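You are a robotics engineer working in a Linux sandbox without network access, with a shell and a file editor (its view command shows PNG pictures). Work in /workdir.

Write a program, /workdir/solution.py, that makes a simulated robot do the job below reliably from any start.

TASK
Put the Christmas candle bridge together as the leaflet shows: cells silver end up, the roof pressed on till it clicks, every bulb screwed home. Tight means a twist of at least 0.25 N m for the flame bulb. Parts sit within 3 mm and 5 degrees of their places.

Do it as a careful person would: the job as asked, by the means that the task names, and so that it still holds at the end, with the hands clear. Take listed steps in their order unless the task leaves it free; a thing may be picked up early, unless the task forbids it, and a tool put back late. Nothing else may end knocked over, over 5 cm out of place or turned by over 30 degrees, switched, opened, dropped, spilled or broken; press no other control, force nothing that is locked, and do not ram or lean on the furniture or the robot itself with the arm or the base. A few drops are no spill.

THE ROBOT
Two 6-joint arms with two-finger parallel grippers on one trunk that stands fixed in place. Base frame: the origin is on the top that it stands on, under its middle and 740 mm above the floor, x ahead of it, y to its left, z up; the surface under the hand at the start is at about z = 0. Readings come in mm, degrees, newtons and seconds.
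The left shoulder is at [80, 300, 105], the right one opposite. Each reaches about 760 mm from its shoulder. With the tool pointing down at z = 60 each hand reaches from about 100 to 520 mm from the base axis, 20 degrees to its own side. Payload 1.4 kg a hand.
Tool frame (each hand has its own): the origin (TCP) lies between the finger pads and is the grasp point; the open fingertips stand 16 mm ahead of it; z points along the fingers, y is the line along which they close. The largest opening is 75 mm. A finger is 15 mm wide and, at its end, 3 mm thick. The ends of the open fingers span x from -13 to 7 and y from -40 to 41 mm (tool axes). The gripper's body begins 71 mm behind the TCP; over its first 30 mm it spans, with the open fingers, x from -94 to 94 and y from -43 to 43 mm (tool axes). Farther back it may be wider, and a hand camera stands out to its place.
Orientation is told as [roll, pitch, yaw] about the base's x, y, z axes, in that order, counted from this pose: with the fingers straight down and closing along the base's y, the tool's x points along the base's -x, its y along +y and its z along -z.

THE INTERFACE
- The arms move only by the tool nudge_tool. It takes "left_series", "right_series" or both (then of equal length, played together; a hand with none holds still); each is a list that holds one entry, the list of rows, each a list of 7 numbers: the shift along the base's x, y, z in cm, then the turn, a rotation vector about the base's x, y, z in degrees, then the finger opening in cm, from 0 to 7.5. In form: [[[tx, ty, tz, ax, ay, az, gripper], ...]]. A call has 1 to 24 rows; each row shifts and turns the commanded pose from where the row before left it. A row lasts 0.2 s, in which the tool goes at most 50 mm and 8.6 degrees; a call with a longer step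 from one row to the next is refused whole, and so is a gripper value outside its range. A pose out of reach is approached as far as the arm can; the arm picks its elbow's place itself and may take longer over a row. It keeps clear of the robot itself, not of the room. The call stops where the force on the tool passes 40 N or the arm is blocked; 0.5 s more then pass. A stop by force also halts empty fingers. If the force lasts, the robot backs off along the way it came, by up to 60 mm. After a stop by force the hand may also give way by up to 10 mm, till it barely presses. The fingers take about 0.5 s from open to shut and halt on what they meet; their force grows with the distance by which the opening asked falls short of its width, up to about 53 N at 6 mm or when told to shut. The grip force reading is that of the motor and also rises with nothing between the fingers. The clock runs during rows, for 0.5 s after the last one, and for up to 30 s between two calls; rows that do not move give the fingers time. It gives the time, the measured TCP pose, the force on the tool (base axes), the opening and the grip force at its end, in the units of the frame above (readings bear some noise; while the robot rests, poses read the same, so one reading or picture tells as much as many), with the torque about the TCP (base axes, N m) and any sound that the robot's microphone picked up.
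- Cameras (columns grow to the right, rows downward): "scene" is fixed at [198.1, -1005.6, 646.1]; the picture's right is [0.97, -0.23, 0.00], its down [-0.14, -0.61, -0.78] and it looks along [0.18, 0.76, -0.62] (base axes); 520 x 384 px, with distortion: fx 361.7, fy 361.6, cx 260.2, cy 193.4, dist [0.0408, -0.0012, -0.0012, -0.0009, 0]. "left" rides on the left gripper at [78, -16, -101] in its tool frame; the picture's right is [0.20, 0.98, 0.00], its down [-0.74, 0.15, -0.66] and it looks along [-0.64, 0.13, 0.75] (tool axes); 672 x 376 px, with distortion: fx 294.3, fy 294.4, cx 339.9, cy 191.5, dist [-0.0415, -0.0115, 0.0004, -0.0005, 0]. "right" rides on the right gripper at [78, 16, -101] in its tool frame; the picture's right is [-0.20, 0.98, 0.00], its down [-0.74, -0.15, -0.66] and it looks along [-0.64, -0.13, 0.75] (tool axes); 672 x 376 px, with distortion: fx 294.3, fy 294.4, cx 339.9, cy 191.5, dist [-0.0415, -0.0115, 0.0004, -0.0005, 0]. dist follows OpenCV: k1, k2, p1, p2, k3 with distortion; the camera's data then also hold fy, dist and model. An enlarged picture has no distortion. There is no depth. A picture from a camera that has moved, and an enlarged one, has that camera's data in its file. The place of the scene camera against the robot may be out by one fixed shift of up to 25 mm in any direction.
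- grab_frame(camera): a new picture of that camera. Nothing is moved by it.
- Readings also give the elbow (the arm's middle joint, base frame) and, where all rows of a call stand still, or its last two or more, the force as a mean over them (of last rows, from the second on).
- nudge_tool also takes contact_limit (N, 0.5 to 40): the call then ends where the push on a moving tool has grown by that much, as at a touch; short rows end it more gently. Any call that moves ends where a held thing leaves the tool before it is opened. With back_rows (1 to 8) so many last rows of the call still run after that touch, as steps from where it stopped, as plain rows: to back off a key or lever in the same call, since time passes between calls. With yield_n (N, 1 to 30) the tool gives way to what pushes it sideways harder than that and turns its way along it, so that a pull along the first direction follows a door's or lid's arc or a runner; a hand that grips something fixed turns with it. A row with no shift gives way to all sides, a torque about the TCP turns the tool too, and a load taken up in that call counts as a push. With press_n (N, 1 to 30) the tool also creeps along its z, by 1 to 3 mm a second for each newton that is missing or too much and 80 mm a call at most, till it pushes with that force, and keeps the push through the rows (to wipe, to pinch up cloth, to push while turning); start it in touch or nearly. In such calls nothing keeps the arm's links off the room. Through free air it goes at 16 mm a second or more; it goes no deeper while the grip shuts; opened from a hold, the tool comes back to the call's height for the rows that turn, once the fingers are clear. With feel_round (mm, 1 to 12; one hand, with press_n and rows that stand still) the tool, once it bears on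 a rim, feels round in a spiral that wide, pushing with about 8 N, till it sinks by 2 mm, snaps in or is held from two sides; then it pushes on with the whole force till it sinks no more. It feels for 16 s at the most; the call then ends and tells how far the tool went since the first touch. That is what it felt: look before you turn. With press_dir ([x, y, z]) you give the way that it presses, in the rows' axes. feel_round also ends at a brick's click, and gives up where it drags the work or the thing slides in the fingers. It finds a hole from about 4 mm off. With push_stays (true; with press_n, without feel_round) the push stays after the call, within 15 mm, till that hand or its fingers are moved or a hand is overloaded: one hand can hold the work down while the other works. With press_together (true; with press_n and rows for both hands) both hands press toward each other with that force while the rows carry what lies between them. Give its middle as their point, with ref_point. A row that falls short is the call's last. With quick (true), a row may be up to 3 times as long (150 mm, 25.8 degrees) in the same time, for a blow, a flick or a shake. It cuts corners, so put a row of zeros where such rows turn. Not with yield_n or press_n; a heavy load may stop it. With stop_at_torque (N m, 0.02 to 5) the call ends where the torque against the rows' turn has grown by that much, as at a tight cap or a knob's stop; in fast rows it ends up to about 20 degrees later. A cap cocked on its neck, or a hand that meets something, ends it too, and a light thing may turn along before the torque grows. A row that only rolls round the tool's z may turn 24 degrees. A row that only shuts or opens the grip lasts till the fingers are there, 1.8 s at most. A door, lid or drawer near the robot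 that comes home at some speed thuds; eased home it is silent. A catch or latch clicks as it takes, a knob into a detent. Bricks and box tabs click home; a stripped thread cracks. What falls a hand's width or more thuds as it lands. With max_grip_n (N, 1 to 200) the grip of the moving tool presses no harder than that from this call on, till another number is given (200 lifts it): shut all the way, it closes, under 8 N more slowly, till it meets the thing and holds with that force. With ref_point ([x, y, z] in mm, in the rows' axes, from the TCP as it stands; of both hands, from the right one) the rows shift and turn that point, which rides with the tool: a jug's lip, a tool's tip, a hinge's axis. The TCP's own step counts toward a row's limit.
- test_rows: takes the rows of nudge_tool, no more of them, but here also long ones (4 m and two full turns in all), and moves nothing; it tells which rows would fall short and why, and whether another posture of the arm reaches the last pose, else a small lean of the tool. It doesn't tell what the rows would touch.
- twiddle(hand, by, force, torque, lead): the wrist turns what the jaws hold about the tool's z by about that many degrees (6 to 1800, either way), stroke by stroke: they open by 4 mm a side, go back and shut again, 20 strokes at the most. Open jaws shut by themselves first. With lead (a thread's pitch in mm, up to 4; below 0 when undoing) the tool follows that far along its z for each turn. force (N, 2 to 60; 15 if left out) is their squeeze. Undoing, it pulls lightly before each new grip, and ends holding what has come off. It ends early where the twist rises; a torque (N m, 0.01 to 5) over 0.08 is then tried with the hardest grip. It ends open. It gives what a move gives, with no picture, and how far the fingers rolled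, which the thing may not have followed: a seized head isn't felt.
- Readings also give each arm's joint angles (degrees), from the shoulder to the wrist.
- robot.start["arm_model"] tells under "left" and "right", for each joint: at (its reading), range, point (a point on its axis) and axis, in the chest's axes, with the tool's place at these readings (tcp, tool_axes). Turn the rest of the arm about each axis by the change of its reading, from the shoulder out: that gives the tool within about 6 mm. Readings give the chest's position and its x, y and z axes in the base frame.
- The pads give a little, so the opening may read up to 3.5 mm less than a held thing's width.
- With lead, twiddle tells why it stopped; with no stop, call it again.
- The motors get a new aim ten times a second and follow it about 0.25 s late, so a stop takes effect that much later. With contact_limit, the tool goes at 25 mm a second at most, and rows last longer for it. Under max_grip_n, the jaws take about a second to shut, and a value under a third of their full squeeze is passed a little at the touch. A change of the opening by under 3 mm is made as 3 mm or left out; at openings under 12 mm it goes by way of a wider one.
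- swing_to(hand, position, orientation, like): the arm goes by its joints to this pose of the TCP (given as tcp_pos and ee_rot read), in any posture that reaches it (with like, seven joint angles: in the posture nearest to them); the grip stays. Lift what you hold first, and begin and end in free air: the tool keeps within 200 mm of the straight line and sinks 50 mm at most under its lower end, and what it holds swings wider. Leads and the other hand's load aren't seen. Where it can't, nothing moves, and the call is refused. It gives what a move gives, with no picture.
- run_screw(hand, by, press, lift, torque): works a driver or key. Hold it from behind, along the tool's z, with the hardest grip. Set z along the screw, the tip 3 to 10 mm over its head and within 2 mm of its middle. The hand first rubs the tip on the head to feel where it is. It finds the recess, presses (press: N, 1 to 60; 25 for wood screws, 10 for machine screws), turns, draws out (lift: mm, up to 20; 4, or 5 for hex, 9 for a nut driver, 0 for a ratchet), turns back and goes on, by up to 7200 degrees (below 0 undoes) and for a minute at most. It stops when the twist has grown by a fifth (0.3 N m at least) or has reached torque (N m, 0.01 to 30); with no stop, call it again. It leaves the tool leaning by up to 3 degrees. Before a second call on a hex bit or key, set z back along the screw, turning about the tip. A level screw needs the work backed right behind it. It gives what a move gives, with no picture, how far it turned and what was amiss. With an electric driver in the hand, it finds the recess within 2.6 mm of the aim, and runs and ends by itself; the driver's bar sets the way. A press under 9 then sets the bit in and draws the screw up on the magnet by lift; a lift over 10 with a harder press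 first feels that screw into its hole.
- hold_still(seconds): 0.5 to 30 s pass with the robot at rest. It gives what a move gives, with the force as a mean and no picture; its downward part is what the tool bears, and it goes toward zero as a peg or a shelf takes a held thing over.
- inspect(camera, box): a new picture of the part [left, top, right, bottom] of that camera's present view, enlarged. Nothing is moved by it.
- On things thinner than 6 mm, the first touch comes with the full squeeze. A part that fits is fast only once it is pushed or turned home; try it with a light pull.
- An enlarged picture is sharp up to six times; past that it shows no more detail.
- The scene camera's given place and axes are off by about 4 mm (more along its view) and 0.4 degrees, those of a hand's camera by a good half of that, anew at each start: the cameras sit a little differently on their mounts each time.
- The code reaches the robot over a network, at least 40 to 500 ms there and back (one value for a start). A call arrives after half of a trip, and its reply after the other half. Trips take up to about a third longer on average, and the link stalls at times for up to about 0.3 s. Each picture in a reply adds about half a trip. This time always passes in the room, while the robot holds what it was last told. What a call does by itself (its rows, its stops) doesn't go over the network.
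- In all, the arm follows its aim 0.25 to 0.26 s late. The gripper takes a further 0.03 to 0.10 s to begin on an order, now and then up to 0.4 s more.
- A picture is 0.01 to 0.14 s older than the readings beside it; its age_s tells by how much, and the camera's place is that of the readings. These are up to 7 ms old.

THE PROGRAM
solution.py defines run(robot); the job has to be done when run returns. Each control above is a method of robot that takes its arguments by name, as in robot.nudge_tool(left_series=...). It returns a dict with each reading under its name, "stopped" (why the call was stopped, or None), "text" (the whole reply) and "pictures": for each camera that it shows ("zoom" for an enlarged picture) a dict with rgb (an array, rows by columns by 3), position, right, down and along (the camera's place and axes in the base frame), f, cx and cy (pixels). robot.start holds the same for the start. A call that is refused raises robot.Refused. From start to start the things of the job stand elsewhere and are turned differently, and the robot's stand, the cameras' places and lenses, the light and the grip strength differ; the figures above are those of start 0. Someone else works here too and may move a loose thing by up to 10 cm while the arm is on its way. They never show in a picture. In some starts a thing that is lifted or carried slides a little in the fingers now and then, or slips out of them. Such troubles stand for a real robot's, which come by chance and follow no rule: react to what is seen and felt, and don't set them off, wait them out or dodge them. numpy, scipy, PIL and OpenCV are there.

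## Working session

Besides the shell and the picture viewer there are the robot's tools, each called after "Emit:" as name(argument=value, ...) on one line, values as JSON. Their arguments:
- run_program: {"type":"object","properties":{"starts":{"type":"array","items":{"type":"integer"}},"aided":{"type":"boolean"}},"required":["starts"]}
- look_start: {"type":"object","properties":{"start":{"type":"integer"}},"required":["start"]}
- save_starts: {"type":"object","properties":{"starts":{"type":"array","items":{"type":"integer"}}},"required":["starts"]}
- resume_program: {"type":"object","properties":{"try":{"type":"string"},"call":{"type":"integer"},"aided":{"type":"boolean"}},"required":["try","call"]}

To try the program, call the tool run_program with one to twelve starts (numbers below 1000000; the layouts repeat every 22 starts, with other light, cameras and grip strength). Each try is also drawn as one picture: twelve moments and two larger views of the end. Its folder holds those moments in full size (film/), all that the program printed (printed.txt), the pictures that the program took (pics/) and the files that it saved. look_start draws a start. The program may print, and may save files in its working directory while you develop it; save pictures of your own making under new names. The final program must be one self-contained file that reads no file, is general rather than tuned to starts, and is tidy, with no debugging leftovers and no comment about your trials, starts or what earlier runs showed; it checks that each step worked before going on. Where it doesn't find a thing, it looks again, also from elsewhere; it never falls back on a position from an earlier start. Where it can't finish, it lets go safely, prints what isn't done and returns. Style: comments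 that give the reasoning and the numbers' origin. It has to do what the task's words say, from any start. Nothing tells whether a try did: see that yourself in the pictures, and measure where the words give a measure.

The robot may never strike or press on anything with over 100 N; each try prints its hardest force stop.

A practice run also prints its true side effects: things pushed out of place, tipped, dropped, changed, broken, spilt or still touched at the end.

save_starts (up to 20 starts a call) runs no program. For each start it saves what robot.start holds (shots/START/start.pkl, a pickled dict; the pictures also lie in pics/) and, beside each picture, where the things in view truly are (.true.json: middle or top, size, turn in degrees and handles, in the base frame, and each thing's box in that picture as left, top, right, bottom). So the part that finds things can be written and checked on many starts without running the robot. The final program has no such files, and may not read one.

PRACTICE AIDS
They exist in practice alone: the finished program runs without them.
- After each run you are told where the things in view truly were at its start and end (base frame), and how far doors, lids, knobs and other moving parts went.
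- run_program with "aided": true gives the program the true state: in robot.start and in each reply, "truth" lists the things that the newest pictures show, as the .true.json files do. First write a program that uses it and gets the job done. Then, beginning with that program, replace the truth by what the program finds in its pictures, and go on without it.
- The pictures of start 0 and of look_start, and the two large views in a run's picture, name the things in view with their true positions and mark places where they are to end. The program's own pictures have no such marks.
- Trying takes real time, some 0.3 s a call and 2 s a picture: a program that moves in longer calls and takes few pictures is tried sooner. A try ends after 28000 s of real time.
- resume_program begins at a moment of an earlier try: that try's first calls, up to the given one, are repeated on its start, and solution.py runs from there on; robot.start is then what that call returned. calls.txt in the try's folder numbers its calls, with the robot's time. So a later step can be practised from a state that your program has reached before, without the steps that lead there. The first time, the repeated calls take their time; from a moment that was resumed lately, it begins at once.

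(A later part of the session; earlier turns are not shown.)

```bash
cd /workdir && cat src/f_move.py src/g_scene.py
```

```text
# ---------------------------------------------------------------- moving an arm

class Trouble(Exception):
    """A step did not work; the job looks at where things are now and goes on from there."""


class Hand(Arm):
    """An arm that moves. Its angles q are those of the links: the motors' readings with the gears' play taken out."""
    # Both measured by stepping each joint to and fro: a motor stays this far behind its aim, and a link behind its motor.
    STICK = np.radians([0.04, 0.2, 0.17, 0.39, 0.35, 0.35])
    PLAY = np.radians([0.13, 0.13, 0.13, 0.09, 0.09, 0.1])

    def __init__(self, robot, hand, belief):
        super().__init__(robot.start, hand)
        self.robot, self.belief, self.reply = robot, belief, robot.start
        belief.add(self, np.diag(self.DOUBT ** 2))
        self.aim, self.motors, self.flank = read_pose(robot.start, hand), self.q, np.zeros(6)
        self.opening, self.load, self.parking, self.adrift, self.heard = 75.0, None, None, False, ""
        self.first_picture = Picture(robot.start["pictures"][hand])
        self.mount = pose((78.2, 16.2 * self.sign, -100.6), self.camera[:3, :3])  # as the pictures' data have it
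        self.bias = (self.aim @ self.mount - self.first_picture.given)[:3, 3]

    def reading(self, name):
        return np.array(self.reply[f"{self.hand}_{name}"], float)

    def lens(self, pic=None, opening=None):
        """A picture told where it was taken from and where the fingers are in it; or a stand-in, to see what one would show."""
        pic = pic or self.first_picture
        pic.T = self.eye()
        own = fingers(self.reading("finger_gap") if opening is None else opening) + CARRIAGE
        pic.covered = pic.grown(pic.paint(pic.blank(), own, self.tool()), 2)
        return pic

    def play(self, q, flank):
        """A link lags the way its motor last went, unless its weight holds it against one flank."""
        return self.PLAY * np.clip(self.terms(q)[3] / 0.15 - flank, -1, 1)

    def send(self, aims, still=2, **options):
        """Play one row for each aim, then rows at rest. Returns why the arm stopped, or None."""
        steps = [gap(A, B) for A, B in zip([self.aim] + aims, aims)] + [np.zeros(6)] * still
        rows = [[*(s[:3] / 10), *np.degrees(s[3:]), float(self.opening) / 10] for s in steps]
        for i in range(0, len(rows), 24):
            self.reply = self.robot.nudge_tool(**{self.hand + "_series": [rows[i:i + 24]]}, **options)
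            stop = self.note(aims[i:i + 24])
            if stop:
                return stop
        return None

    def note(self, aims):
        """Take in the reply to a move. After a stop, or a row that fell short, the next rows count from where the tool is."""
        self.heard += str(self.reply.get("heard") or "")
        stop = self.reply["stopped"] or ("out of reach" if "out of reach" in self.reply["text"] else None)
        if stop:
            self.reply = self.robot.hold_still(seconds=0.7)  # such a reply comes while the arm still moves
            aims, self.aim, self.adrift = [], read_pose(self.reply, self.hand), True
        motors = self.inverse(read_pose(self.reply, self.hand))
        way = [motors]
        if aims:
            self.aim = aims[-1]
            way = self.inverse(np.array(aims))
            way = way + (motors - way[-1]) * np.linspace(0, 1, len(way) + 1)[1:, None]
        for q in way:
            self.flank = np.clip(self.flank + (q - self.motors) / self.PLAY, -1, 1)
            self.motors = q
        self.belief.arrive(self, motors + self.play(motors, self.flank))
        return stop

    def note_picture(self, pic):
        """Now and then an arm creeps on by a millimetre or two after its move; a picture tells the readings of its own moment."""
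        self.motors = self.inverse(shifted(pic.given, self.bias) @ inv(self.mount))
        self.belief.arrive(self, self.motors + self.play(self.motors, self.flank))

    def aims_for(self, Q):
        """The poses to command so that the links pass through Q: each joint is led by what friction and play take."""
        lead = np.clip((self.inverse(self.aim) - self.motors) / self.STICK, -1, 1)
        flank, last, aims = self.flank, self.q, []
        for q in Q:
            lead = np.clip(lead + (q - last) / (0.15 * DEG), -1, 1)
            flank = np.clip(flank + (q - last) / (0.15 * DEG), -1, 1)
            aims.append(self.forward(np.clip(q - self.play(q, flank) + lead * self.STICK, *self.limits.T)))
            last = q
        return aims

    def follow(self, Q, speed=45.0, still=2, **options):
        """Go along the postures Q at `speed` mm a row at most, easing in and out of the corners. This ends within about 2 mm."""
        way = np.vstack([self.q, Q])
        way = way[np.r_[True, length(np.diff(way, axis=0)) > 1e-6]]
        if len(way) < 2:
            return None
        at = np.r_[0, np.cumsum(length(np.diff(way, axis=0)))]
        heads = unit(np.diff(way, axis=0) * LEVERS)
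        corners = at[np.r_[True, (heads[1:] * heads[:-1]).sum(1) < 0.94, True]]
        fine = np.linspace(0, at[-1], int(at[-1] / 4) + 3)
        T = self.forward(np.array([np.interp(fine, at, x) for x in way.T]).T)
        shift = np.linalg.norm(np.diff(T[:, :3, 3], axis=0), axis=1)
        turn = np.linalg.norm(np.diff(T[:, :3, :3], axis=0), axis=(1, 2)) / math.sqrt(2)
        eased = np.sqrt(15 ** 2 + 50 * np.abs(fine[1:, None] - corners).min(1))
        # A row may be 50 mm and 8.6 degrees; the rest is left for the lead against friction.
        rows = np.r_[0, np.cumsum(np.max([shift / min(speed, 42), turn / (6.5 * DEG), np.diff(fine) / eased], 0))]
        marks = np.interp(np.linspace(0, rows[-1], math.ceil(rows[-1]) + 1)[1:], rows, fine)
        aims = self.aims_for(np.array([np.interp(marks, at, x) for x in way.T]).T)
        stop = self.send(in_short_steps(self.aim, aims), still, **options)
        if still and not stop:
            # The robot does not tell where a press left its aim; where a free move ends shows it.
            astray = gap(T[-1], self.forward(self.q))
            if norm(astray[:3]) > (20 if self.adrift else 7) or norm(astray[3:]) > 3 * DEG:
                self.aim, self.adrift = moved(self.aim, astray), True
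                return "it ended far from its aim"
            self.aim, self.adrift = shifted(self.aim, astray[:3] * (1.0 if self.adrift else 0.25)), False
        return stop

    def line(self, start, goal, step=6.0):
        """The postures along a straight way of the tool, without its beginning."""
        move = gap(start, goal)
        count = math.ceil(max(norm(move[:3]) / step, norm(move[3:]) / (3 * DEG), 1))
        return self.solve(np.array([moved(start, move * s) for s in np.arange(1, count + 1) / count]))

    def turn_joints(self, dq):
        """Add a small turn of the joints to the aim as it is. Calls that may yield run more smoothly, and scatter half as much."""
        T = self.forward(np.linspace(self.motors, self.motors + dq, int(length(dq) / 5) + 2))
        stop = self.send([moved(self.aim, gap(T[0], row)) for row in T[1:]], yield_n=30)
        if stop:
            raise Trouble(f"the {self.hand} hand was stopped: {stop}")

    def shift(self, X, d):
        """Shift the point X, which rides with the tool, by d. The wrist rests: it sticks for 3 mm whenever it turns back."""
        _, points, axes = self.links(self.q)
        self.turn_joints(np.r_[np.linalg.solve(cross(axes[:3], X - points[:3]).T, d), 0, 0, 0])

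    def settle(self, goal, within):
        """Shift until the point between the pads is where the goal puts it. A miss that stays means that it has met something."""
        for most in (9, 5, 4, 3.5):
            now = self.tool()[:3, 3]
            if norm(goal[:3, 3] - now) < within:
                break
            if norm(goal[:3, 3] - now) > most:
                raise Trouble(f"the {self.hand} hand does not get to its place")
            self.shift(now, goal[:3, 3] - now)

    def swing(self, T, height):
        """The shoulder's turn that lifts the pose T by this height, and where that leaves it.

        The work is about level with the shoulder, so this is nearly straight up, and no other joint's sticking bends the way."""
        _, points, axes = self.links(self.q)
        turn = height / cross(axes[1], T[:3, 3] - points[1])[2]
        return turn * np.eye(6)[1], turned(T, axes[1] * turn, points[1])

    def downward(self):
        """Straight down, as the readings have it."""
        return (self.forward(self.q)[:3, :3] @ self.tool()[:3, :3].T @ -EZ).tolist()

    def press(self, force, rows=4):
        """Creep down, by about a third of a millimetre for each row and newton, until the tool pushes with this force."""
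        way, before = np.array(self.downward()), read_pose(self.reply, self.hand)
        self.reply = self.robot.nudge_tool(**{self.hand + "_series": [[[0] * 6 + [self.opening / 10]] * rows]},
                                           press_n=force, press_dir=way.tolist())
        went = gap(before, read_pose(self.reply, self.hand))[:3] @ way
        self.note([shifted(self.aim, way * (went + force / 4 * (not self.adrift)))])
        self.adrift = True
        return went

    def twist(self, X, turn, force):
        """Turn about the upright through X, pressing down with this force. Returns the torque against the turn."""
        start = self.tool()
        shares = np.linspace(0, 1, math.ceil(abs(turn) / (6 * DEG)) + 1)
        T = self.forward(self.solve(np.array([turned(start, EZ * turn * s, X) for s in shares])))
        if np.isnan(T).any():
            raise Trouble("the turn is out of reach")
        stop = self.send([moved(self.aim, gap(T[0], row)) for row in T[1:]], press_n=force, press_dir=self.downward())
        self.adrift = True
        if stop:
            raise Trouble(f"the {self.hand} hand was stopped: {stop}")
        return -np.sign(turn) * self.reading("ft_torque")[2]

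    def set_opening(self, opening, force=200, rows=3):
        self.opening = opening
        self.send([], rows, max_grip_n=force)

    def balls(self, opening=None):
        """The hand and its load as balls in the tool's axes."""
        balls = hand_balls(self.sign, self.reading("finger_gap") if opening is None else opening)
        return balls if self.load is None else np.vstack([balls, self.load.kind.balls_at(self.load.grip)])

    def prisms(self, q):
        """This arm in the posture q, as an obstacle to the other."""
        eye, points, axes = self.links(q)
        links = [(pose(c), np.array([0, 0, 44.0]), 44.0) for c in arm_balls(points, axes)[0]]
        return links + [(eye @ self.tcp @ T, half, r) for T, half, r in (slab((-94, -62, -200), (100, 62, -50)),
                                                                       slab((-60, -50, -50), (30, 50, 30)))]


def in_short_steps(start, aims):
    """The same aims, with more put between wherever a step would be too long for one row."""
    short = []
    for aim in aims:
        step = gap(start, aim)
        count = int(max(norm(step[:3]) / 49, norm(step[3:]) / (8.4 * DEG))) + 1
        short += [moved(start, step * k / count) for k in range(1, count)] + [aim]
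        start = aim
    return short


# ---------------------------------------------------------------- keeping track of what is where

class Scene:
    """The things on the table, kept up to date from the hands' pictures."""
    CELL_SIZE = 6.0  # of the floor map

    def __init__(self, robot):
        self.robot, self.belief = robot, Belief()
        self.hands = [Hand(robot, name, self.belief) for name in HANDS]
        self.gains = {name: balance(data) for name, data in robot.start["pictures"].items()}
        self.things, self.bridge, self.leaflet, self.site = [], None, None, None

    def loose(self, kind):
        """The things of this kind that wait on the table and were seen often enough to be sure of, best seen first."""
        return sorted((t for t in self.things if t.kind is kind and t.sightings >= 3 and t.place is None and not t.holder),
                      key=lambda t: -t.sightings)

    def placed(self):
        return [t for t in self.things if t.place is not None]

    def where(self, thing):
        if thing.holder:
            return thing.holder.tool() @ thing.grip
        return thing.T if thing.place is None else self.bridge.T @ thing.place

    def forget(self, thing):
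        if thing in self.things:
            self.things.remove(thing)
        self.belief.remove(thing)

    def picture(self, hand, data, opening=None):
        pic = Picture(data, self.gains[hand.hand])
        hand.note_picture(pic)
        return hand.lens(pic, opening)

    def others(self, pic, thing):
        """What may hide part of the thing."""
        eye, found = pic.T[:3, 3], []
        ray = apply(self.where(thing), thing.kind.centre) - eye
        there = [(t.kind, self.where(t)) for t in self.things + [self.leaflet] * bool(self.leaflet) if t is not thing]
        for kind, T in there + [(LINK, pose(X)) for hand in self.hands for X in arm_balls(*hand.links(hand.q)[1:])[0]]:
            to = apply(T, kind.centre) - eye
            if norm(to - ray * np.clip(to @ ray / (ray @ ray), 0, 1)) < kind.radius + thing.kind.radius:
                found.append((kind.pieces, T))
        return found

    def fit(self, pic, thing, S, begin=None, pieces=None):
        """Fit the thing's edges, searching as far as the covariance S lets its corners stray."""
        T, kind = self.where(thing), thing.kind
        scale = pic.scale(T[:3, 3])
        stray = math.sqrt(np.trace(S[:3, :3]) / 2 + np.trace(S[3:, 3:]) * kind.radius ** 2 / 3) * min(scale, 5.0)
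        reach = np.clip(2 + 2 * stray, 3, 16) if begin is None else np.clip(0.13 * kind.radius * min(scale, 5.0), 4, 16)
        reaches = np.geomspace(reach, 2, 2 + int(reach / 4.5)).round().astype(int)
        return fit_edges([(pic, self.others(pic, thing))], pieces or kind.pieces, T, S, reaches, begin)

    def colours(self, pic, thing, T):
        """Of the pixels where its body should show at T: the shares in its own colour and in the table's, and their number."""
        mask = cv2.erode(pic.paint(pic.blank(), thing.kind.body, T), np.ones((3, 3), np.uint8))
        v, u = np.nonzero(mask & (pic.covered == 0))
        step = 1 + len(u) // 150
        v, u = v[::step], u[::step]
        rays, depth = pic.rays(np.c_[u, v]), np.full((2, len(u)), np.inf)
        for pieces, S in [(thing.kind.pieces, T), *self.others(pic, thing)]:
            for s in pieces:
                if isinstance(s, Solid):
                    row = int(S is not T or s not in thing.kind.body)
                    depth[row] = np.minimum(depth[row], s.entry(apply(inv(S), pic.T[:3, 3]), rays @ S[:3, :3]))
        v, u = v[depth[0] < depth[1]], u[depth[0] < depth[1]]
        if len(u) == 0:
            return 0.0, 0.0, 0
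        return pic.shades[thing.kind.shade][v, u].mean(), pic.shades["table"][v, u].mean(), len(u) * step

    def track(self, hand, pic, thing, begin=None):
        """Look for a thing where it should be. True if it is there, False if it is not, None if the picture cannot tell."""
        H, S = self.belief.seen_from(hand, thing)
        fit = self.fit(pic, thing, S, begin)
        own, table, count = self.colours(pic, thing, fit.T)
        step = gap(thing.T, fit.T)
        if fit.hits >= 10 and fit.share > 0.55 and own > 0.35 and step @ np.linalg.solve(S, step) < 40:
            self.belief.absorb(H, S, step, fit.info)
            pic.T = hand.eye()
            thing.sightings, thing.misses = thing.sightings + 1, 0
            self.snap(thing)
            return True
        own, table, count = self.colours(pic, thing, thing.T)
        return False if count > 40 and (table > 0.5 or own < 0.2) else None

    def snap(self, thing):
        """Once a thing's height and tilt are plain, and they are those of a rest, it is taken to rest exactly so."""
        doubt = self.belief.doubt(thing)
        if not 0.3 ** 2 < doubt[2, 2] < 1.6 ** 2 or thing.sightings < 3:
            return
        for rest, _ in thing.kind.rests:
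            up = thing.T[:3, :3] @ rest[2, :3]
            centre = apply(thing.T, thing.kind.centre)
            T = turned(thing.T, rotvec(turn_between(up, EZ)), centre)
            drop = T[2, 3] - rest[2, 3]
            if angle(up, EZ) < 5 * DEG and abs(drop) < 2.6:
                self.belief.pin(None, thing, shifted(T, -drop * EZ), spread((300, 300, 0.25), (0.3, 0.3, 60)))

    def add(self, kind, T):
        thing = Thing(kind, T)
        self.belief.add(thing, first_doubt(kind, T))
        self.things.append(thing)
        return thing

    def on_the_table(self, pic, X):
        """Whether a thing could stand at X and be seen there."""
        eye, p, M = pic.T[:3, 3], apply(inv(self.site), X), inv(self.leaflet.T)
        return ((TABLE[0] < p[:2]).all() and (p[:2] < TABLE[1]).all() and norm(X - eye) < 750 and norm(X[:2]) > 60
                and not any((np.abs(X - hand.base[:3, 3])[:2] < (42, 108)).all() for hand in self.hands)
                and not LEAFLET.pieces[0].hides(apply(M, eye), apply(M, X[None]))[0])

    def explained(self, pic, missed=(), colours=None):
        """The pixels on known things, or on their pieces of these colours."""
        mask = pic.blank()
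        for thing in self.things:
            if thing not in missed:
                pic.paint(mask, [s for s in thing.kind.pieces if not colours or s.colour in colours], self.where(thing))
        return pic.grown(mask, 2) > 0

    def discover(self, hand, pic, missed):
        """Find things in the holders' seats, and in the patches of colour that no known thing explains."""
        for thing in [t for t in self.things if t.kind.seats and t not in missed]:
            for kind, at in thing.kind.seats:
                T = thing.T @ pose(at)
                if (not any(norm(self.where(t)[:3, 3] - T[:3, 3]) < 15 for t in self.things if t.kind is kind and t not in missed)
                        and self.colours(pic, Thing(kind, T), T)[0] > 0.3):
                    self.admit(hand, pic, [(kind, T)], missed)
        paper = pic.paint(pic.blank(), LEAFLET.pieces, self.leaflet.T) > 0
        for shade, kinds, alike in (("wood", HOLDERS, ("wood", "yellow")), ("dark", [ROOF], None), ("green", [CELL], ("green",)),
                                    ("white", [SLEEVE], ("white", "silver", "slate", None)),
                                    ("gold", [DISH, BULB], ("yellow",)), ("warm", [DISH, BULB], ("wood", "yellow"))):
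            patches = pic.shades[shade] & ~self.explained(pic, missed, alike) & (pic.covered == 0)
            votes = np.where(patches, 1, np.where(self.explained(pic, missed) | (pic.covered > 0), -0.2, -1)).astype(np.float32)
            _, _, stats, centres = cv2.connectedComponentsWithStats(patches.astype(np.uint8) if shade == "green" else pic.grown(pic.grown(patches & ~paper, -1), 1))
            for (_, _, w, h, area), uv in zip(stats[1:], centres[1:]):
                X = pic.on_level(uv, 15)
                fitting = [k for k in kinds if 0.2 < area / pic.scale(X) ** 2 / k.face < (6 if k in PARTS else 2.2)]
                if fitting and self.on_the_table(pic, X):
                    matches = [(score, k, T) for k in fitting for T, score in match_outline(pic, k, votes, uv, max(w, h) / 2)]
                    self.admit(hand, pic, [m[1:] for m in sorted(matches, key=lambda m: -m[0])[:3] if m[0] > 0.45], missed)

    def admit(self, hand, pic, matches, missed):
        """Take the match whose edges bear it out best for a new thing; it replaces one that was not found there."""
        things, best, best_score = self.things, None, 0
        self.things = [t for t in things if t not in missed]
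        for kind, T in matches:
            if pic.shows(pic.project(apply(T, kind.inside))).mean() > 0.85:
                trial = Thing(kind, T)
                fit = self.fit(pic, trial, first_doubt(kind, T), T)
                own, _, count = self.colours(pic, trial, fit.T)
                pure = own > (0.45 if kind is CELL else 0.62)  # a cell is so slim that its surroundings bleed into it
                score = fit.hits - 0.6 * fit.total
                if fit.hits >= 12 and fit.share > 0.68 and score > best_score and pure and count > 8 and abs(fit.T[2, 3] - T[2, 3]) < 22:
                    best, best_score = (kind, T, fit.T), score
        self.things = things
        if best:
            kind, T, fitted = best
            for old in [t for t in missed if t in things and t.kind.shade == kind.shade]:
                if norm(apply(old.T, old.kind.centre) - apply(fitted, kind.centre)) < 0.8 * max(kind.radius, old.kind.radius):
                    self.forget(old)
            thing = self.add(kind, T)
            if not self.track(hand, pic, thing, fitted):
                self.forget(thing)

    def track_bridge(self, hand, pic):
        if pic.shows(pic.project(apply(self.bridge.T, STEPS))).sum() < 2 and pic.shades["red"].mean() < 0.04:
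            return None
        seen = self.track(hand, pic, self.bridge)
        if not seen and not pic.enlarged:
            T, score = find_bridge(pic)
            if score > 0.5:
                seen = self.track(hand, pic, self.bridge, T)
            if score > 0.5 and not seen:  # it may have been pushed
                sure = self.belief.P.copy()
                self.belief.loosen(self.bridge, first_doubt(BRIDGE, T))
                seen = self.track(hand, pic, self.bridge, T)
                if not seen:
                    self.belief.P = sure
        return seen

    def study(self, hand, pic):
        """Take in a picture. Returns the things that it shows."""
        seen = [self.bridge] if self.track_bridge(hand, pic) else []
        if self.leaflet is None:
            return seen
        missed = []
        for thing in sorted(self.things, key=lambda t: -t.sightings):
            centre = apply(thing.T, thing.kind.centre)
            if thing is self.bridge or thing.holder or thing.place is not None or norm(centre - pic.T[:3, 3]) > 750:
                continue
            if not pic.shows(pic.project(apply(thing.T, thing.kind.inside))).any():
                continue
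            found = self.track(hand, pic, thing)
            (seen if found else missed).append(thing)
            thing.misses += found is False
        if not pic.enlarged:
            before = set(self.things)
            self.discover(hand, pic, missed)
            seen += [t for t in self.things if t not in before]
        for thing in missed:
            if thing.misses > (thing.sightings > 2):
                self.forget(thing)
        # Where two entries have run together, the smaller or less seen one was the other thing, or a part of it.
        for thing in seen:
            X = apply(thing.T, thing.kind.inside)
            for other in self.things:
                seated = thing.T[2, 2] > 0.9 and any(kind is thing.kind for kind, _ in other.kind.seats)
                size = round(other.kind.radius / thing.kind.radius - 1)
                if other is not thing and not seated and (size, other.sightings) >= (0, thing.sightings * (size == 0)):
                    Y = apply(inv(self.where(other)), X)
                    if norm(Y[0]) < 2 * other.kind.radius + 60 and (other.kind.pieces[0].distance(Y) < 0).mean() > 0.33:
                        self.forget(thing)
                        break
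        return [t for t in seen if t in self.things]

    def find_leaflet(self, pics):
        """Lay the pictures on the table's plane; the leaflet's front edge is where the table gives way to paper."""
        xs, ys = (np.arange(lo, hi, self.CELL_SIZE) for lo, hi in TABLE.T)
        X = apply(self.site, np.stack(np.meshgrid(xs, ys, [0.0], indexing="ij"), -1)[:, :, 0])
        table, paper = np.zeros((2, len(xs), len(ys)))
        for pic in pics:
            uv = pic.project(X)
            ok = pic.shows(uv) & (np.linalg.norm(X - pic.T[:3, 3], axis=-1) < 750)
            u, v = np.round(uv[ok]).astype(int).T
            table[ok] += pic.shades["table"][v, u]
            paper[ok] += pic.shades["white"][v, u]
        votes = np.clip(paper, 0, 1) - np.clip(table, 0, 2)
        best, best_score = None, -9e9
        x, y = np.meshgrid(np.arange(-12, 13) * self.CELL_SIZE, np.arange(-44, 45) * self.CELL_SIZE, indexing="ij")
        for yaw in np.arange(-14, 15, 2) * DEG:
            ahead, aside = x * math.cos(yaw) + y * math.sin(yaw), np.abs(y * math.cos(yaw) - x * math.sin(yaw))
            stencil = 1.5 * ((0 < ahead) & (ahead < 30) & (aside < 212)) - 0.5 * ((np.abs(ahead) < 30) & (aside < 250))
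            _, score, _, (j, i) = cv2.minMaxLoc(cv2.filter2D(votes, -1, stencil, borderType=cv2.BORDER_CONSTANT))
            if score > best_score:
                best, best_score = self.site @ on_table(xs[i], ys[j], yaw), score
        self.leaflet = Thing(LEAFLET, best)


def first_doubt(kind, T):
    """How far a match may be off. Parts may stand on something or lean against it; round ones need no roll."""
    if kind not in PARTS:
        return spread((60, 60, 0.05), (0.02, 0.02, 10))
    tilt = 3 if T[2, 2] > 0.9 else 14
    return spread((40, 40, 7 if kind is SLEEVE else 4), 0) + spread(0, (tilt, tilt, 10 if kind is ROOF else 0.01), T[:3, :3])


def find_bridge(pic):
    """The bridge's pose from one picture alone, and its score."""
    red = pic.shades["red"]
    # Bare table speaks against the bridge; anything else may be an arm in front of it.
    votes = np.where(red, 1, np.where(pic.shades["table"], -1, -0.3)).astype(np.float32) * (pic.covered == 0)
    _, _, stats, centres = cv2.connectedComponentsWithStats(pic.grown(red, 1))
    found = [(None, 0.0)]
    for k in 1 + np.argsort(-stats[1:, cv2.CC_STAT_AREA])[:2]:
        X = pic.on_level(centres[k], 30)
        if norm(X[:2]) < 900 and stats[k, cv2.CC_STAT_AREA] > 0.12 * BRIDGE.face * pic.scale(X) ** 2:
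            found += match_outline(pic, BRIDGE, votes, centres[k], 60 * pic.scale(X))
    return max(found, key=lambda f: f[1])
```

```bash
cd /workdir && cat src/h_crew.py src/i_plan.py
```

```text
# ---------------------------------------------------------------- moving about and looking round

def clarity(rays):
    """How well a thing shows at the end of each ray, up to 1: near, and at a slant, since from above a cell is just a dot."""
    distance = np.linalg.norm(rays, axis=-1)
    slant = np.linalg.norm(rays[..., :2], axis=-1) / distance
    return (distance < 680) * np.minimum((380 / distance) ** 2, 1) * np.clip(slant / 0.55, 0.4, 1)


class Crew(Scene):
    """Both arms at the table: one works while the other keeps out of the way."""
    CRUISE = 75.0  # between two jobs a hand stays above this height: a sleeve on a peg reaches to 74 mm

    def __init__(self, robot):
        super().__init__(robot)
        self.rng, self.album, self.parked = np.random.default_rng(0), [], set()
        self.grid = self.wants = None
        self.perches = {hand: self.lookouts(hand) for hand in self.hands}

    def room(self, hand, without=(), floor=0.0, now=False):
        """The obstacles for one arm, with the other arm where it is parked, or where it is `now`."""
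        fixed = [rod(58, (-12, 0, 0), (-12, 0, 115)), rod(30, (22, 0, 60), (-175, 0, 600))]  # the mast between the arms
        for arm in self.hands:
            foot = arm.base[:3, 3] * (1, 1, 0)
            fixed += [rod(50, foot, foot + 140 * EZ), slab(foot - (40, 106, 0), foot + (40, 106, 22))]
            if arm is not hand and (now or arm.parking is not None):
                fixed += arm.prisms(arm.q if now else arm.parking)
        behind = [slab((TABLE[1, 0], -1500, 0), (900, 1500, 1500))]
        if self.leaflet is None:
            behind.append(slab((120, -690, 0), (900, 250, 300)))  # wherever behind the bridge it may stand
        fixed += [(self.site @ T, half, r) for T, half, r in behind]
        for thing in self.things + [self.leaflet] * bool(self.leaflet):
            if thing not in without and not thing.holder:
                fixed += [(self.where(thing) @ T, half, r) for T, half, r in thing.kind.prisms]
        return Room(hand, fixed, floor)

    def go(self, hand, q, floor=CRUISE, still=3, speed=45.0):
        """Bring an arm to the posture q by a free way."""
        if hand.leeway(q) < 0:
            raise Trouble("out of reach")
        balls = hand.balls(None if hand.load else max(hand.opening, hand.reading("finger_gap")))
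        way = find_route(self.room(hand, floor=floor, now=True), hand.q, q, balls, self.rng)
        if way is None and floor > 0:
            way = find_route(self.room(hand, now=True), hand.q, q, balls, self.rng)
        if way is None:
            raise Trouble("no free way")
        self.parked.discard(hand)
        stop = hand.follow(np.array(way[1:]), speed, still)
        if stop:
            raise Trouble(f"the {hand.hand} arm was stopped on its way: {stop}")

    def find_parking(self, hand):
        """A raised posture that is turned outward as far as there is room, with the elbow over the arm's own foot."""
        Q = np.radians([(turn, back, 80 - back, 80, 90, 0) for back in (0, -15, -30) for turn in (-75, -95, -55, -115, -35, -135)])
        hand.parking = Q[np.argmax(np.minimum(self.room(hand).clearance(Q, hand.balls(75)), 22))]

    def park(self, hand):
        if hand not in self.parked:
            self.go(hand, hand.parking, still=0)
            self.parked.add(hand)

    def use(self, hand):
        for other in self.hands:
            if other is not hand:
                self.park(other)

    def look(self, hand):
        """Take a picture and learn from it. Returns the things seen."""
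        data = self.robot.grab_frame(camera=hand.hand)["pictures"][hand.hand]
        pic = self.picture(hand, data)
        seen = self.study(hand, pic)
        if self.leaflet is None:
            self.album.append((hand, [h.q for h in self.hands], hand.reading("finger_gap"), data))
        else:
            self.tick_off(pic)
        return seen

    def look_from(self, hand, q, floor):
        """Look from the posture q; where the arm does not get there, what it sees instead will do."""
        self.use(hand)
        with contextlib.suppress(Trouble):
            self.go(hand, q, floor)
        self.look(hand)

    def look_at(self, hand, X):
        q = self.best_view(hand, X[None], np.ones(1), 130)[0]
        if q is not None:
            self.look_from(hand, q, 110)

    def enlarged(self, hand, X, size):
        """A picture of what lies within `size` mm of the points X."""
        whole = hand.lens()
        uv = whole.project(np.atleast_2d(X))
        half = np.ptp(uv, axis=0) / 2 + size * whole.scale(np.atleast_2d(X)[0])
        half = np.clip(max(half[0] / whole.w, half[1] / whole.h), 0.09, 0.41) * np.array([whole.w, whole.h])
        middle = np.clip((uv.min(0) + uv.max(0)) / 2, half + 1, (whole.w, whole.h) - half - 1)
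        box = [int(a) for a in (*(middle - half), *(middle + half))]
        return self.picture(hand, self.robot.inspect(camera=hand.hand, box=box)["pictures"]["zoom"])

    def measure_fingers(self, hand):
        """Find the fingertips in the first pictures: the camera sits some 2 mm differently on its mount each time."""
        views = []
        for *_, data in [entry for entry in self.album if entry[0] is hand]:
            pic = Picture(data, self.gains[hand.hand])
            pic.T = pose()
            pic.covered[int(pic.c[1] + 0.34 * pic.f):] = 1  # farther back the fingers' shape is only roughly modelled
            views.append((pic, []))
        fit = fit_edges(views, fingers(hand.reading("finger_gap")), hand.tcp, spread(2, 0.15), (12, 8, 5, 3, 2))
        if fit.share > 0.5:
            hand.tcp = fit.T

    def table_points(self):
        """Points spread over the part of the table that an arm can reach."""
        grid = np.stack(np.meshgrid(*(np.arange(lo + 15, hi, 30.0) for lo, hi in TABLE.T), [10.0]), -1).reshape(-1, 3)
        X = apply(self.site, grid)
        keep = np.min([np.linalg.norm(X - hand.foot, axis=1) for hand in self.hands], 0) < 760
        if self.leaflet:
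            keep &= LEAFLET.pieces[0].distance(apply(inv(self.leaflet.T), X)) > 0
        return X[keep]

    def lookouts(self, hand):
        """Postures, but for the first joint, in which the camera looks down from 270 to 480 mm; few of all postures do."""
        Q = np.radians(self.rng.uniform((0, -45, 45, 35, 40, -112), (0, 40, 130, 84, 140, 112), (25000, 6)))
        eye = hand.forward(Q) @ hand.camera
        return Q[(eye[:, 2, 2] < -0.72) & (eye[:, 2, 3] > 270) & (eye[:, 2, 3] < 480)]

    def best_view(self, hand, X, wants, floor, with_bridge=False):
        """The posture that shows most of the wanted points X at little travel: it, its worth, and how well each point shows."""
        Q = self.rng.choice(self.perches[hand], 900)
        Q[:, 0] = np.radians(self.rng.uniform(-115, 85, len(Q)))
        eye, lens = hand.eye(Q), hand.lens()
        keep = (eye @ hand.tcp)[:, 2, 3] > floor + 35

        def showing(eyes, points):
            C = apply(inv(eyes), points)
            return lens.shows(lens.pixels(C), 25) * clarity(points - eyes[:, None, :3, 3])

        if with_bridge:
            keep &= (showing(eye, apply(self.bridge.T, STEPS)) > 0).sum(1) >= 4
        Q, shown = Q[keep][:300], showing(eye[keep][:300], X)
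        worth = shown @ wants / (1 + length(Q - hand.q) / 1500) * (length(Q - hand.q) > 60)
        room, order = self.room(hand, floor=floor), np.argsort(-worth)
        for some in (order[i:i + 30] for i in range(0, len(order), 30)):
            for k in some[room.clearance(Q[some], hand.balls()) > 25]:
                return Q[k], worth[k], shown[k]
        return None, 0.0, None

    def tick_off(self, pic):
        """Lower the wish to look again at the points of the table that this picture shows bare or explained."""
        uv = pic.project(self.grid)
        ok = pic.shows(uv, 10)
        u, v = np.round(uv[ok]).astype(int).T
        odd = pic.grown(pic.grown(~(pic.shades["table"] | self.explained(pic)), -1), 10)
        self.wants[ok] *= 1 - clarity(self.grid[ok] - pic.T[:3, 3]) * np.where(odd[v, u], 0.15, 0.9)

    def all_found(self):
        return all(len(self.loose(kind)) + sum(t.kind is kind for t in self.placed()) >= kind.count for kind in PARTS)

    def search(self, near=None, least=0, most=40):
        """Look over the table from ever new places, first round the point `near`, until no part is missing."""
        if near is not None:
            self.wants = 0.02 + (np.linalg.norm((self.grid - near)[:, :2], axis=1) < 130)
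        for k in range(most):
            if k >= least and self.all_found():
                break
            # A thing that was seen only once or twice counts for as much as a hand's breadth of unseen table.
            unsure = [apply(t.T, t.kind.centre) for t in self.things if t.sightings < 3]
            X, wants = np.vstack([self.grid, *unsure]), np.r_[self.wants, np.full(len(unsure), 12 * self.wants.max())]
            views = {hand: self.best_view(hand, X, wants, 130) for hand in self.hands}
            hand = max(views, key=lambda h: views[h][1] * (0.5 if h in self.parked else 1))
            q, _, shown = views[hand]
            if q is not None:
                self.look_from(hand, q, 110)
                self.wants *= 1 - 0.3 * shown[:len(self.grid)]

    def rise(self):
        """Lift both hands blindly. They start at the top of what they reach with the fingers down, so they also lean outward."""
        for hand in self.hands:
            T, outward = hand.aim, rot(EZ * hand.sign * hand.q[0])
            hand.send([turned(shifted(T, 12 * k * EZ), outward @ EY * -3.2 * k * DEG, T[:3, 3] + 12 * k * EZ) for k in range(1, 11)], 0)

    def spot_bridge(self):
        """Look from high up until the bridge is found. These postures are drawn back and turned inward, so nothing is near."""
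        for hand in self.hands[::-1]:
            home = hand.q
            for turn in (22, 45, 0):
                hand.follow(np.radians([[max(turn, hand.q[0] / DEG * (turn == 0)), -15, 92, 84, 62, 90]]), still=3)
                data = self.robot.grab_frame(camera=hand.hand)["pictures"][hand.hand]
                self.gains[hand.hand] = balance(data)
                pic = self.picture(hand, data)
                T, score = find_bridge(pic)
                if score > 0.33:
                    self.bridge = self.add(BRIDGE, T)
                    if self.track(hand, pic, self.bridge, T):
                        self.site = self.bridge.T
                        return
                    self.forget(self.bridge)
            hand.follow(home[None], still=0)
        raise Trouble("the bridge is nowhere to be seen")

    def survey(self):
        """Calibrate both arms on the bridge, then find everything else."""
        self.rise()
        self.spot_bridge()
        for hand in self.hands:
            self.find_parking(hand)
        X = self.table_points()
        # The leaflet stands behind the bridge; its front edge has to be seen before anything goes lower.
        wants = 1.0 + 3 * (np.abs(apply(inv(self.site), X)[:, 0] - 100) < 70)
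        for hand in self.hands[::-1]:
            self.use(hand)
            for k in range(7):
                q, _, shown = self.best_view(hand, X, wants, 215, with_bridge=k < 5)
                if q is not None:
                    self.look_from(hand, q, 190)
                    wants *= 1 - 0.6 * shown
                if k == 1:
                    self.measure_fingers(hand)
                    hand.set_opening(0, rows=1)  # shut fingers hide less
            self.site = self.bridge.T
        self.review()
        self.search()

    def review(self):
        """Go through the first pictures again, now that it is known where they were taken from."""
        now = {hand: hand.q for hand in self.hands}

        def pictures():
            for hand, postures, opening, data in self.album:
                for arm, q in zip(self.hands, postures):
                    self.belief.arrive(arm, q)
                yield hand, self.picture(hand, data, opening)

        self.find_leaflet(pic for _, pic in pictures())
        self.grid = self.table_points()
        self.wants = np.ones(len(self.grid))
        for hand, pic in pictures():
            self.study(hand, pic)
            self.tick_off(pic)
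        for hand, q in now.items():
            self.belief.arrive(hand, q)


# ---------------------------------------------------------------- choosing how to take a part, and where to bring it

class Hold:
    """The ways to take a kind of part across one width, as poses of the tool in the part's axes.

    Each row brings a point of the pads to the part's axis, `height` above its foot; each column is that row on the part
    turned so that it looks the same. `liked` is the lean against the axis at which the hand's camera sees both the
    part's foot and where it goes; a hold without one only serves to move the part on the table."""

    def __init__(self, width, height, rows, force, liked=None, turns=36, cost=0.0):
        self.width, self.point, self.force, self.liked, self.cost = width, height * EZ, force, liked, cost
        self.grips = np.array([pose(self.point, R) @ pose(-np.array(pad, float)) for R, pad in rows])
        self.turns = pose(R=rot(np.outer(np.arange(turns) * 2 * math.pi / turns, EZ)))

    def tools(self, T, grips=None):
        """The tool's poses for the part at T, or at each of a stack of poses."""
        return T[..., None, None, :, :] @ self.turns @ (self.grips if grips is None else grips)[:, None]

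    def awkwardness(self, grips):
        if self.liked is None:
            return np.full(len(grips), np.inf)
        return np.minimum(((np.arctan2(-grips[:, 2, 0], -grips[:, 2, 2]) / DEG - self.liked) / 25) ** 2, 5)


def from_above(pad, side=0.0):
    return [(tool_axes(side * DEG, lean * DEG), pad) for lean in np.arange(-30, 51, 5.0)]


def round_about(radius):
    """Rows at all leans, each as deep as lets the fingertip's corners stay 2.5 mm above the table that the part lies on."""
    rows = []
    for lean in np.arange(-140, 141, 5.0):
        lying_lean = abs(abs(lean) - 90) * DEG * (abs(lean) >= 40)
        beyond = (radius - 2.5 - 6 * math.sin(lying_lean)) / math.cos(lying_lean)
        rows.append((tool_axes(0.0, lean * DEG), (0.5, 0, 16 - max(beyond, 3))))
    return rows


END_TO_END = [(rot(EX * side * math.pi / 2) @ rot(EZ * askew * DEG), (x, 0, 12)) for side in (-1, 1)
              for x, askew in ((-3.5, 0), (0, 0), (4, 0), (0, -8), (0, 8))]
HOLDS = {CELL: [Hold(14, 43, round_about(7), 25, 15), Hold(50, 25, END_TO_END, 10, turns=72, cost=3)],
         ROOF: [Hold(42.4, 16, from_above((0, 0, 8), 90), 30, 0, turns=2), Hold(68.4, 19, from_above((0, 0, 8)), 30, 15, turns=2, cost=3)],
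         DISH: [Hold(41.3, 8.5, from_above((1, 0, 12.5)), 20, 20)],
         SLEEVE: [Hold(21.6, 45, round_about(10.8), 15, 35), Hold(61.5, 31, END_TO_END, 10, turns=72, cost=3)],
         BULB: [Hold(20.6, 24, round_about(10.3), 20, 60), Hold(54, 27, END_TO_END, 8, turns=72, cost=3)]}
SCREWING = Hold(20.6, 24, [(tool_axes(0.0, lean * DEG), (0.5, 0, 9)) for lean in np.arange(0, 46, 5.0)], 25)
RISE = 35.0  # the hand comes straight down from this high, and leaves so


class Goal:
    """A part's place in the bridge's axes; `depth` is how far it slides onto or into its seat."""

    def __init__(self, name, kind, at, depth):
        self.name, self.kind, self.place, self.depth = name, kind, pose(at), depth
        self.rise = max(depth + 10, RISE)


# In the leaflet's order; the low posts come before the high ones, so that the hand never reaches past a taller candle.
GOALS = ([Goal(f"cell {k + 1}", CELL, hole - 32.4 * EZ, 32.4) for k, hole in enumerate(CELL_HOLES)]
         + [Goal("the roof", ROOF, COTTAGE + EAVES * EZ, LIP - EAVES)]
         + [Goal(f"{kind.name} {k + 1}", kind, STEPS[k] + z * EZ, depth)
            for kind, z, depth in ((DISH, 0, POST), (SLEEVE, 3, POST - 3), (BULB, POST - 9, 9)) for k in (0, 4, 1, 3, 2)])


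class Planner(Crew):
    """Weighs holds and ways by one cost: 0 is easy, about 10 is barely possible."""
    DETOUR = 3.0  # what it costs to put a part down and take it again

    def effort(self, hand, tools, rise, opening, room=None):
        """The cost of bringing the tool straight down to each of these poses, from joints near their ends and from tight spots."""
        cost = np.full(tools.shape[:-2], np.inf)
        slant = np.abs(tools[..., 2, 1])
        which = np.nonzero((slant < 0.36) & (tools[..., 2, 2] < 0.3))
        Q = hand.solve(shifted(tools[which], np.linspace(0, rise, 3)[:, None, None] * EZ))
        leeway = hand.leeway(Q).min(0) / DEG
        ok = leeway > 2.5
        which, Q = tuple(i[ok] for i in which), Q[:, ok]
        cost[which] = (np.maximum(14 - leeway[ok], 0) / 6) ** 2 + (slant[which] / 0.12) ** 2
        if ok.any():
            checked = Q if room else Q[:1]
            clear = (room or Room(hand, [])).clearances(checked.reshape(-1, 6), hand_balls(hand.sign, opening))
            clear = clear.reshape(len(checked), ok.sum(), -1).min(0)
            tight = np.maximum(np.r_[np.full(clear.shape[1] - 1, 9.0), 3.0] - clear, 0)
            cost[which] += np.where(clear.min(1) > 0.8, ((tight / 4.5) ** 2).sum(1), np.inf)
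        return cost

    def fitting(self, hand, hold, goal, grips=None):
        """The cost of fitting the part with each hold, and the tool's poses at the end of it."""
        grips = hold.grips if grips is None else grips
        tools = hold.tools(self.bridge.T @ goal.place, grips)
        return self.effort(hand, tools, goal.rise, hold.width + 8, self.room(hand)) + hold.awkwardness(grips)[:, None], tools

    def poses_of(self, thing, hold, skew=0.0):
        """The poses that a loose part may be taken to have, with its x axis down if it lies.

        With a skew, they are turned on the table: closing fingers turn a light part until it lies along them."""
        T, kind = thing.T, thing.kind
        if kind is not ROOF and T[2, 2] < 0.995:
            T = T @ pose(R=rot(EZ * math.atan2(-T[2, 1], -T[2, 0])))
        T = shifted(T, -min(lowest(kind, T), 0) * EZ)
        poses = [T]
        if kind is SLEEVE and T[2, 2] < 0.5:
            poses.append(turned(T, T[:3, 0] * math.pi, apply(T, kind.centre)))
        if skew:
            poses = [turned(T, EZ * skew * side, apply(T, hold.point)) for T in poses for side in (-1, 1)
                     if hold.liked is not None and (kind is ROOF or T[2, 2] < 0.5)]
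        return np.array(poses).reshape(-1, 4, 4)

    def blockers(self, thing):
        """The loose parts that lie on this one or lean over it."""
        balls = thing.kind.balls_at(thing.T)
        X = balls[:, :3] + np.array([10, 20, 35])[:, None, None] * EZ
        middle = apply(thing.T, thing.kind.centre)
        return [t for kind in PARTS for t in self.loose(kind) if t is not thing and apply(t.T, kind.centre)[2] > middle[2] + 3
                and Room(None, [(t.T @ T, half, r) for T, half, r in kind.prisms]).distances(X, balls[:, 3]).min() < -2.5]

    def free_poses(self, kind, rests, count=90):
        """Ways for a part to lie on bare table in one of these rests, 45 mm from everything else."""
        X = self.grid[np.min([np.linalg.norm(self.grid - hand.foot, axis=1) for hand in self.hands], 0) < 480]
        X = X[(np.abs(apply(inv(self.site), X)[:, :2] - TABLE.mean(0)) < np.ptp(TABLE, axis=0) / 2 - 70).all(1)]
        free = self.room(self.hands[0]).distances(X[:, None], np.zeros(1), 90).min(1)
        X, free = X[free > 45], free[free > 45]
        # Where both arms reach, a part can change hands; such spots are few, so they are drawn more often.
        odds = (free / 90) ** 2 * (1 + 12 * (np.max([np.linalg.norm(X - hand.foot, axis=1) for hand in self.hands], 0) < 520))
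        poses = []
        for x, y, _ in self.rng.choice(X, count, p=odds / odds.sum()):
            rest = rests[self.rng.integers(len(rests))]
            poses.append(on_table(x, y, self.rng.uniform(0, 2 * math.pi)) @ shifted(rest, -apply(rest, kind.centre) * (1, 1, 0)))
        return np.array(poses)

    def way_stations(self, goal, keep=10):
        """Free poses on the table from which the goal can be served at once, and what that costs."""
        poses = self.free_poses(goal.kind, [rest for rest, _ in goal.kind.rests])
        fittings = [(hand, hold, self.fitting(hand, hold, goal)[0].min(1) + hold.cost) for hand in self.hands for hold in HOLDS[goal.kind]]

        def onward(poses, checked):
            costs = [np.full(len(poses), np.inf)]
            for hand, hold, fitting in fittings:
                rows = fitting < fitting.min() + 4
                if rows.any():
                    tools = hold.tools(poses, hold.grips[rows])[:, :, ::1 + 2 * (goal.kind is DISH)]
                    effort = self.effort(hand, tools, RISE, hold.width + 12, self.room(hand) if checked else None)
                    costs.append((effort.min(2) + fitting[rows]).min(1))
            return np.min(costs, 0)

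        rough = onward(poses, False)
        poses = poses[rough < min(rough.min() + 3, 30)][:3 * keep]
        return poses, onward(poses, True)

    def laying(self, hand, hold, stations, grips):
        """The cost of going on by way of each station with each hold, and the tool's poses there."""
        poses, onward = stations
        tools = hold.tools(poses, grips)
        effort = self.effort(hand, tools, RISE, hold.width + 10, self.room(hand))
        return effort + onward[:, None, None] + self.DETOUR, tools

    def takings(self, things, afterwards, skew=0.0):
        """The best way to take one of the things: (cost, hand, thing, hold, the part's pose and the tool's in the thing's axes).

        afterwards(hand, hold, rows) gives the cost of going on with each of these rows of the hold."""
        best = (np.inf,)
        for hand in self.hands:
            for hold in HOLDS[things[0].kind]:
                found = []
                for thing in things:
                    poses = self.poses_of(thing, hold, skew)
                    tools = hold.tools(poses)
                    opening = min(hold.width + 12 + 25 * skew, 75)
                    found.append((thing, poses, tools, self.effort(hand, tools, RISE, opening, self.room(hand, [thing]))))
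                rows = np.any([np.isfinite(effort).any((0, 2)) for *_, effort in found], 0)
                later = np.full(len(rows), np.inf)
                if rows.any():
                    later[rows] = afterwards(hand, hold, rows)
                for thing, poses, tools, effort in found:
                    cost = effort + later[:, None] + hold.cost + (skew / (12 * DEG)) ** 2 + 0.3 * (hand in self.parked)
                    cost += thing.failures * self.rng.uniform(1, 4, cost.shape)  # so that what failed is tried another way
                    if cost.size and cost.min() < best[0]:
                        k = np.unravel_index(cost.argmin(), cost.shape)
                        best = (cost[k], hand, thing, hold, inv(thing.T) @ poses[k[0]], inv(thing.T) @ tools[k])
        return best

    def choose(self, things, goal, at_once=True):
        """The best way to take one of the things for this goal, at once or by way of the table; and the stations weighed."""
        best, stations = (np.inf,), None
        if at_once:
            best = self.takings(things, lambda hand, hold, rows: self.fitting(hand, hold, goal, hold.grips[rows])[0].min(1))
        for skew in np.radians([0, 12, 22, 32]):
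            if best[0] < self.DETOUR + 2 + (skew / (12 * DEG)) ** 2:
                break
            stations = stations or self.way_stations(goal)
            other = self.takings(things, lambda hand, hold, rows: self.laying(hand, hold, stations, hold.grips[rows])[0]
                                 .min((0, 2), initial=np.inf), skew)
            best = min(best, other, key=lambda plan: plan[0])
        return best, stations

    def strokes(self, bulb, rise):
        """How to turn a bulb that stands in its socket: the hand, the row of SCREWING, its first column and the stroke's angle.

        Over the higher posts the fingers cannot point straight down, so the leaning hand goes round the bulb."""
        best = (np.inf,)
        for hand in self.hands:
            effort = worst = self.effort(hand, SCREWING.tools(self.where(bulb)), rise, SCREWING.width + 10, self.room(hand, [bulb]))
            for count in range(1, 16):
                worst = np.maximum(worst, np.roll(effort, count, 1))
                cost = 0.5 * worst + 40 / count + 0.3 * np.arange(len(effort))[:, None] + (hand in self.parked)
                cost += bulb.failures * self.rng.random(cost.shape)
                if cost.min() < best[0]:
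                    best = (cost.min(), hand, *np.unravel_index(cost.argmin(), cost.shape), count * 10 * DEG)
        if len(best) == 1:
            raise Trouble("neither hand can turn the bulb")
        return best[1:]
```

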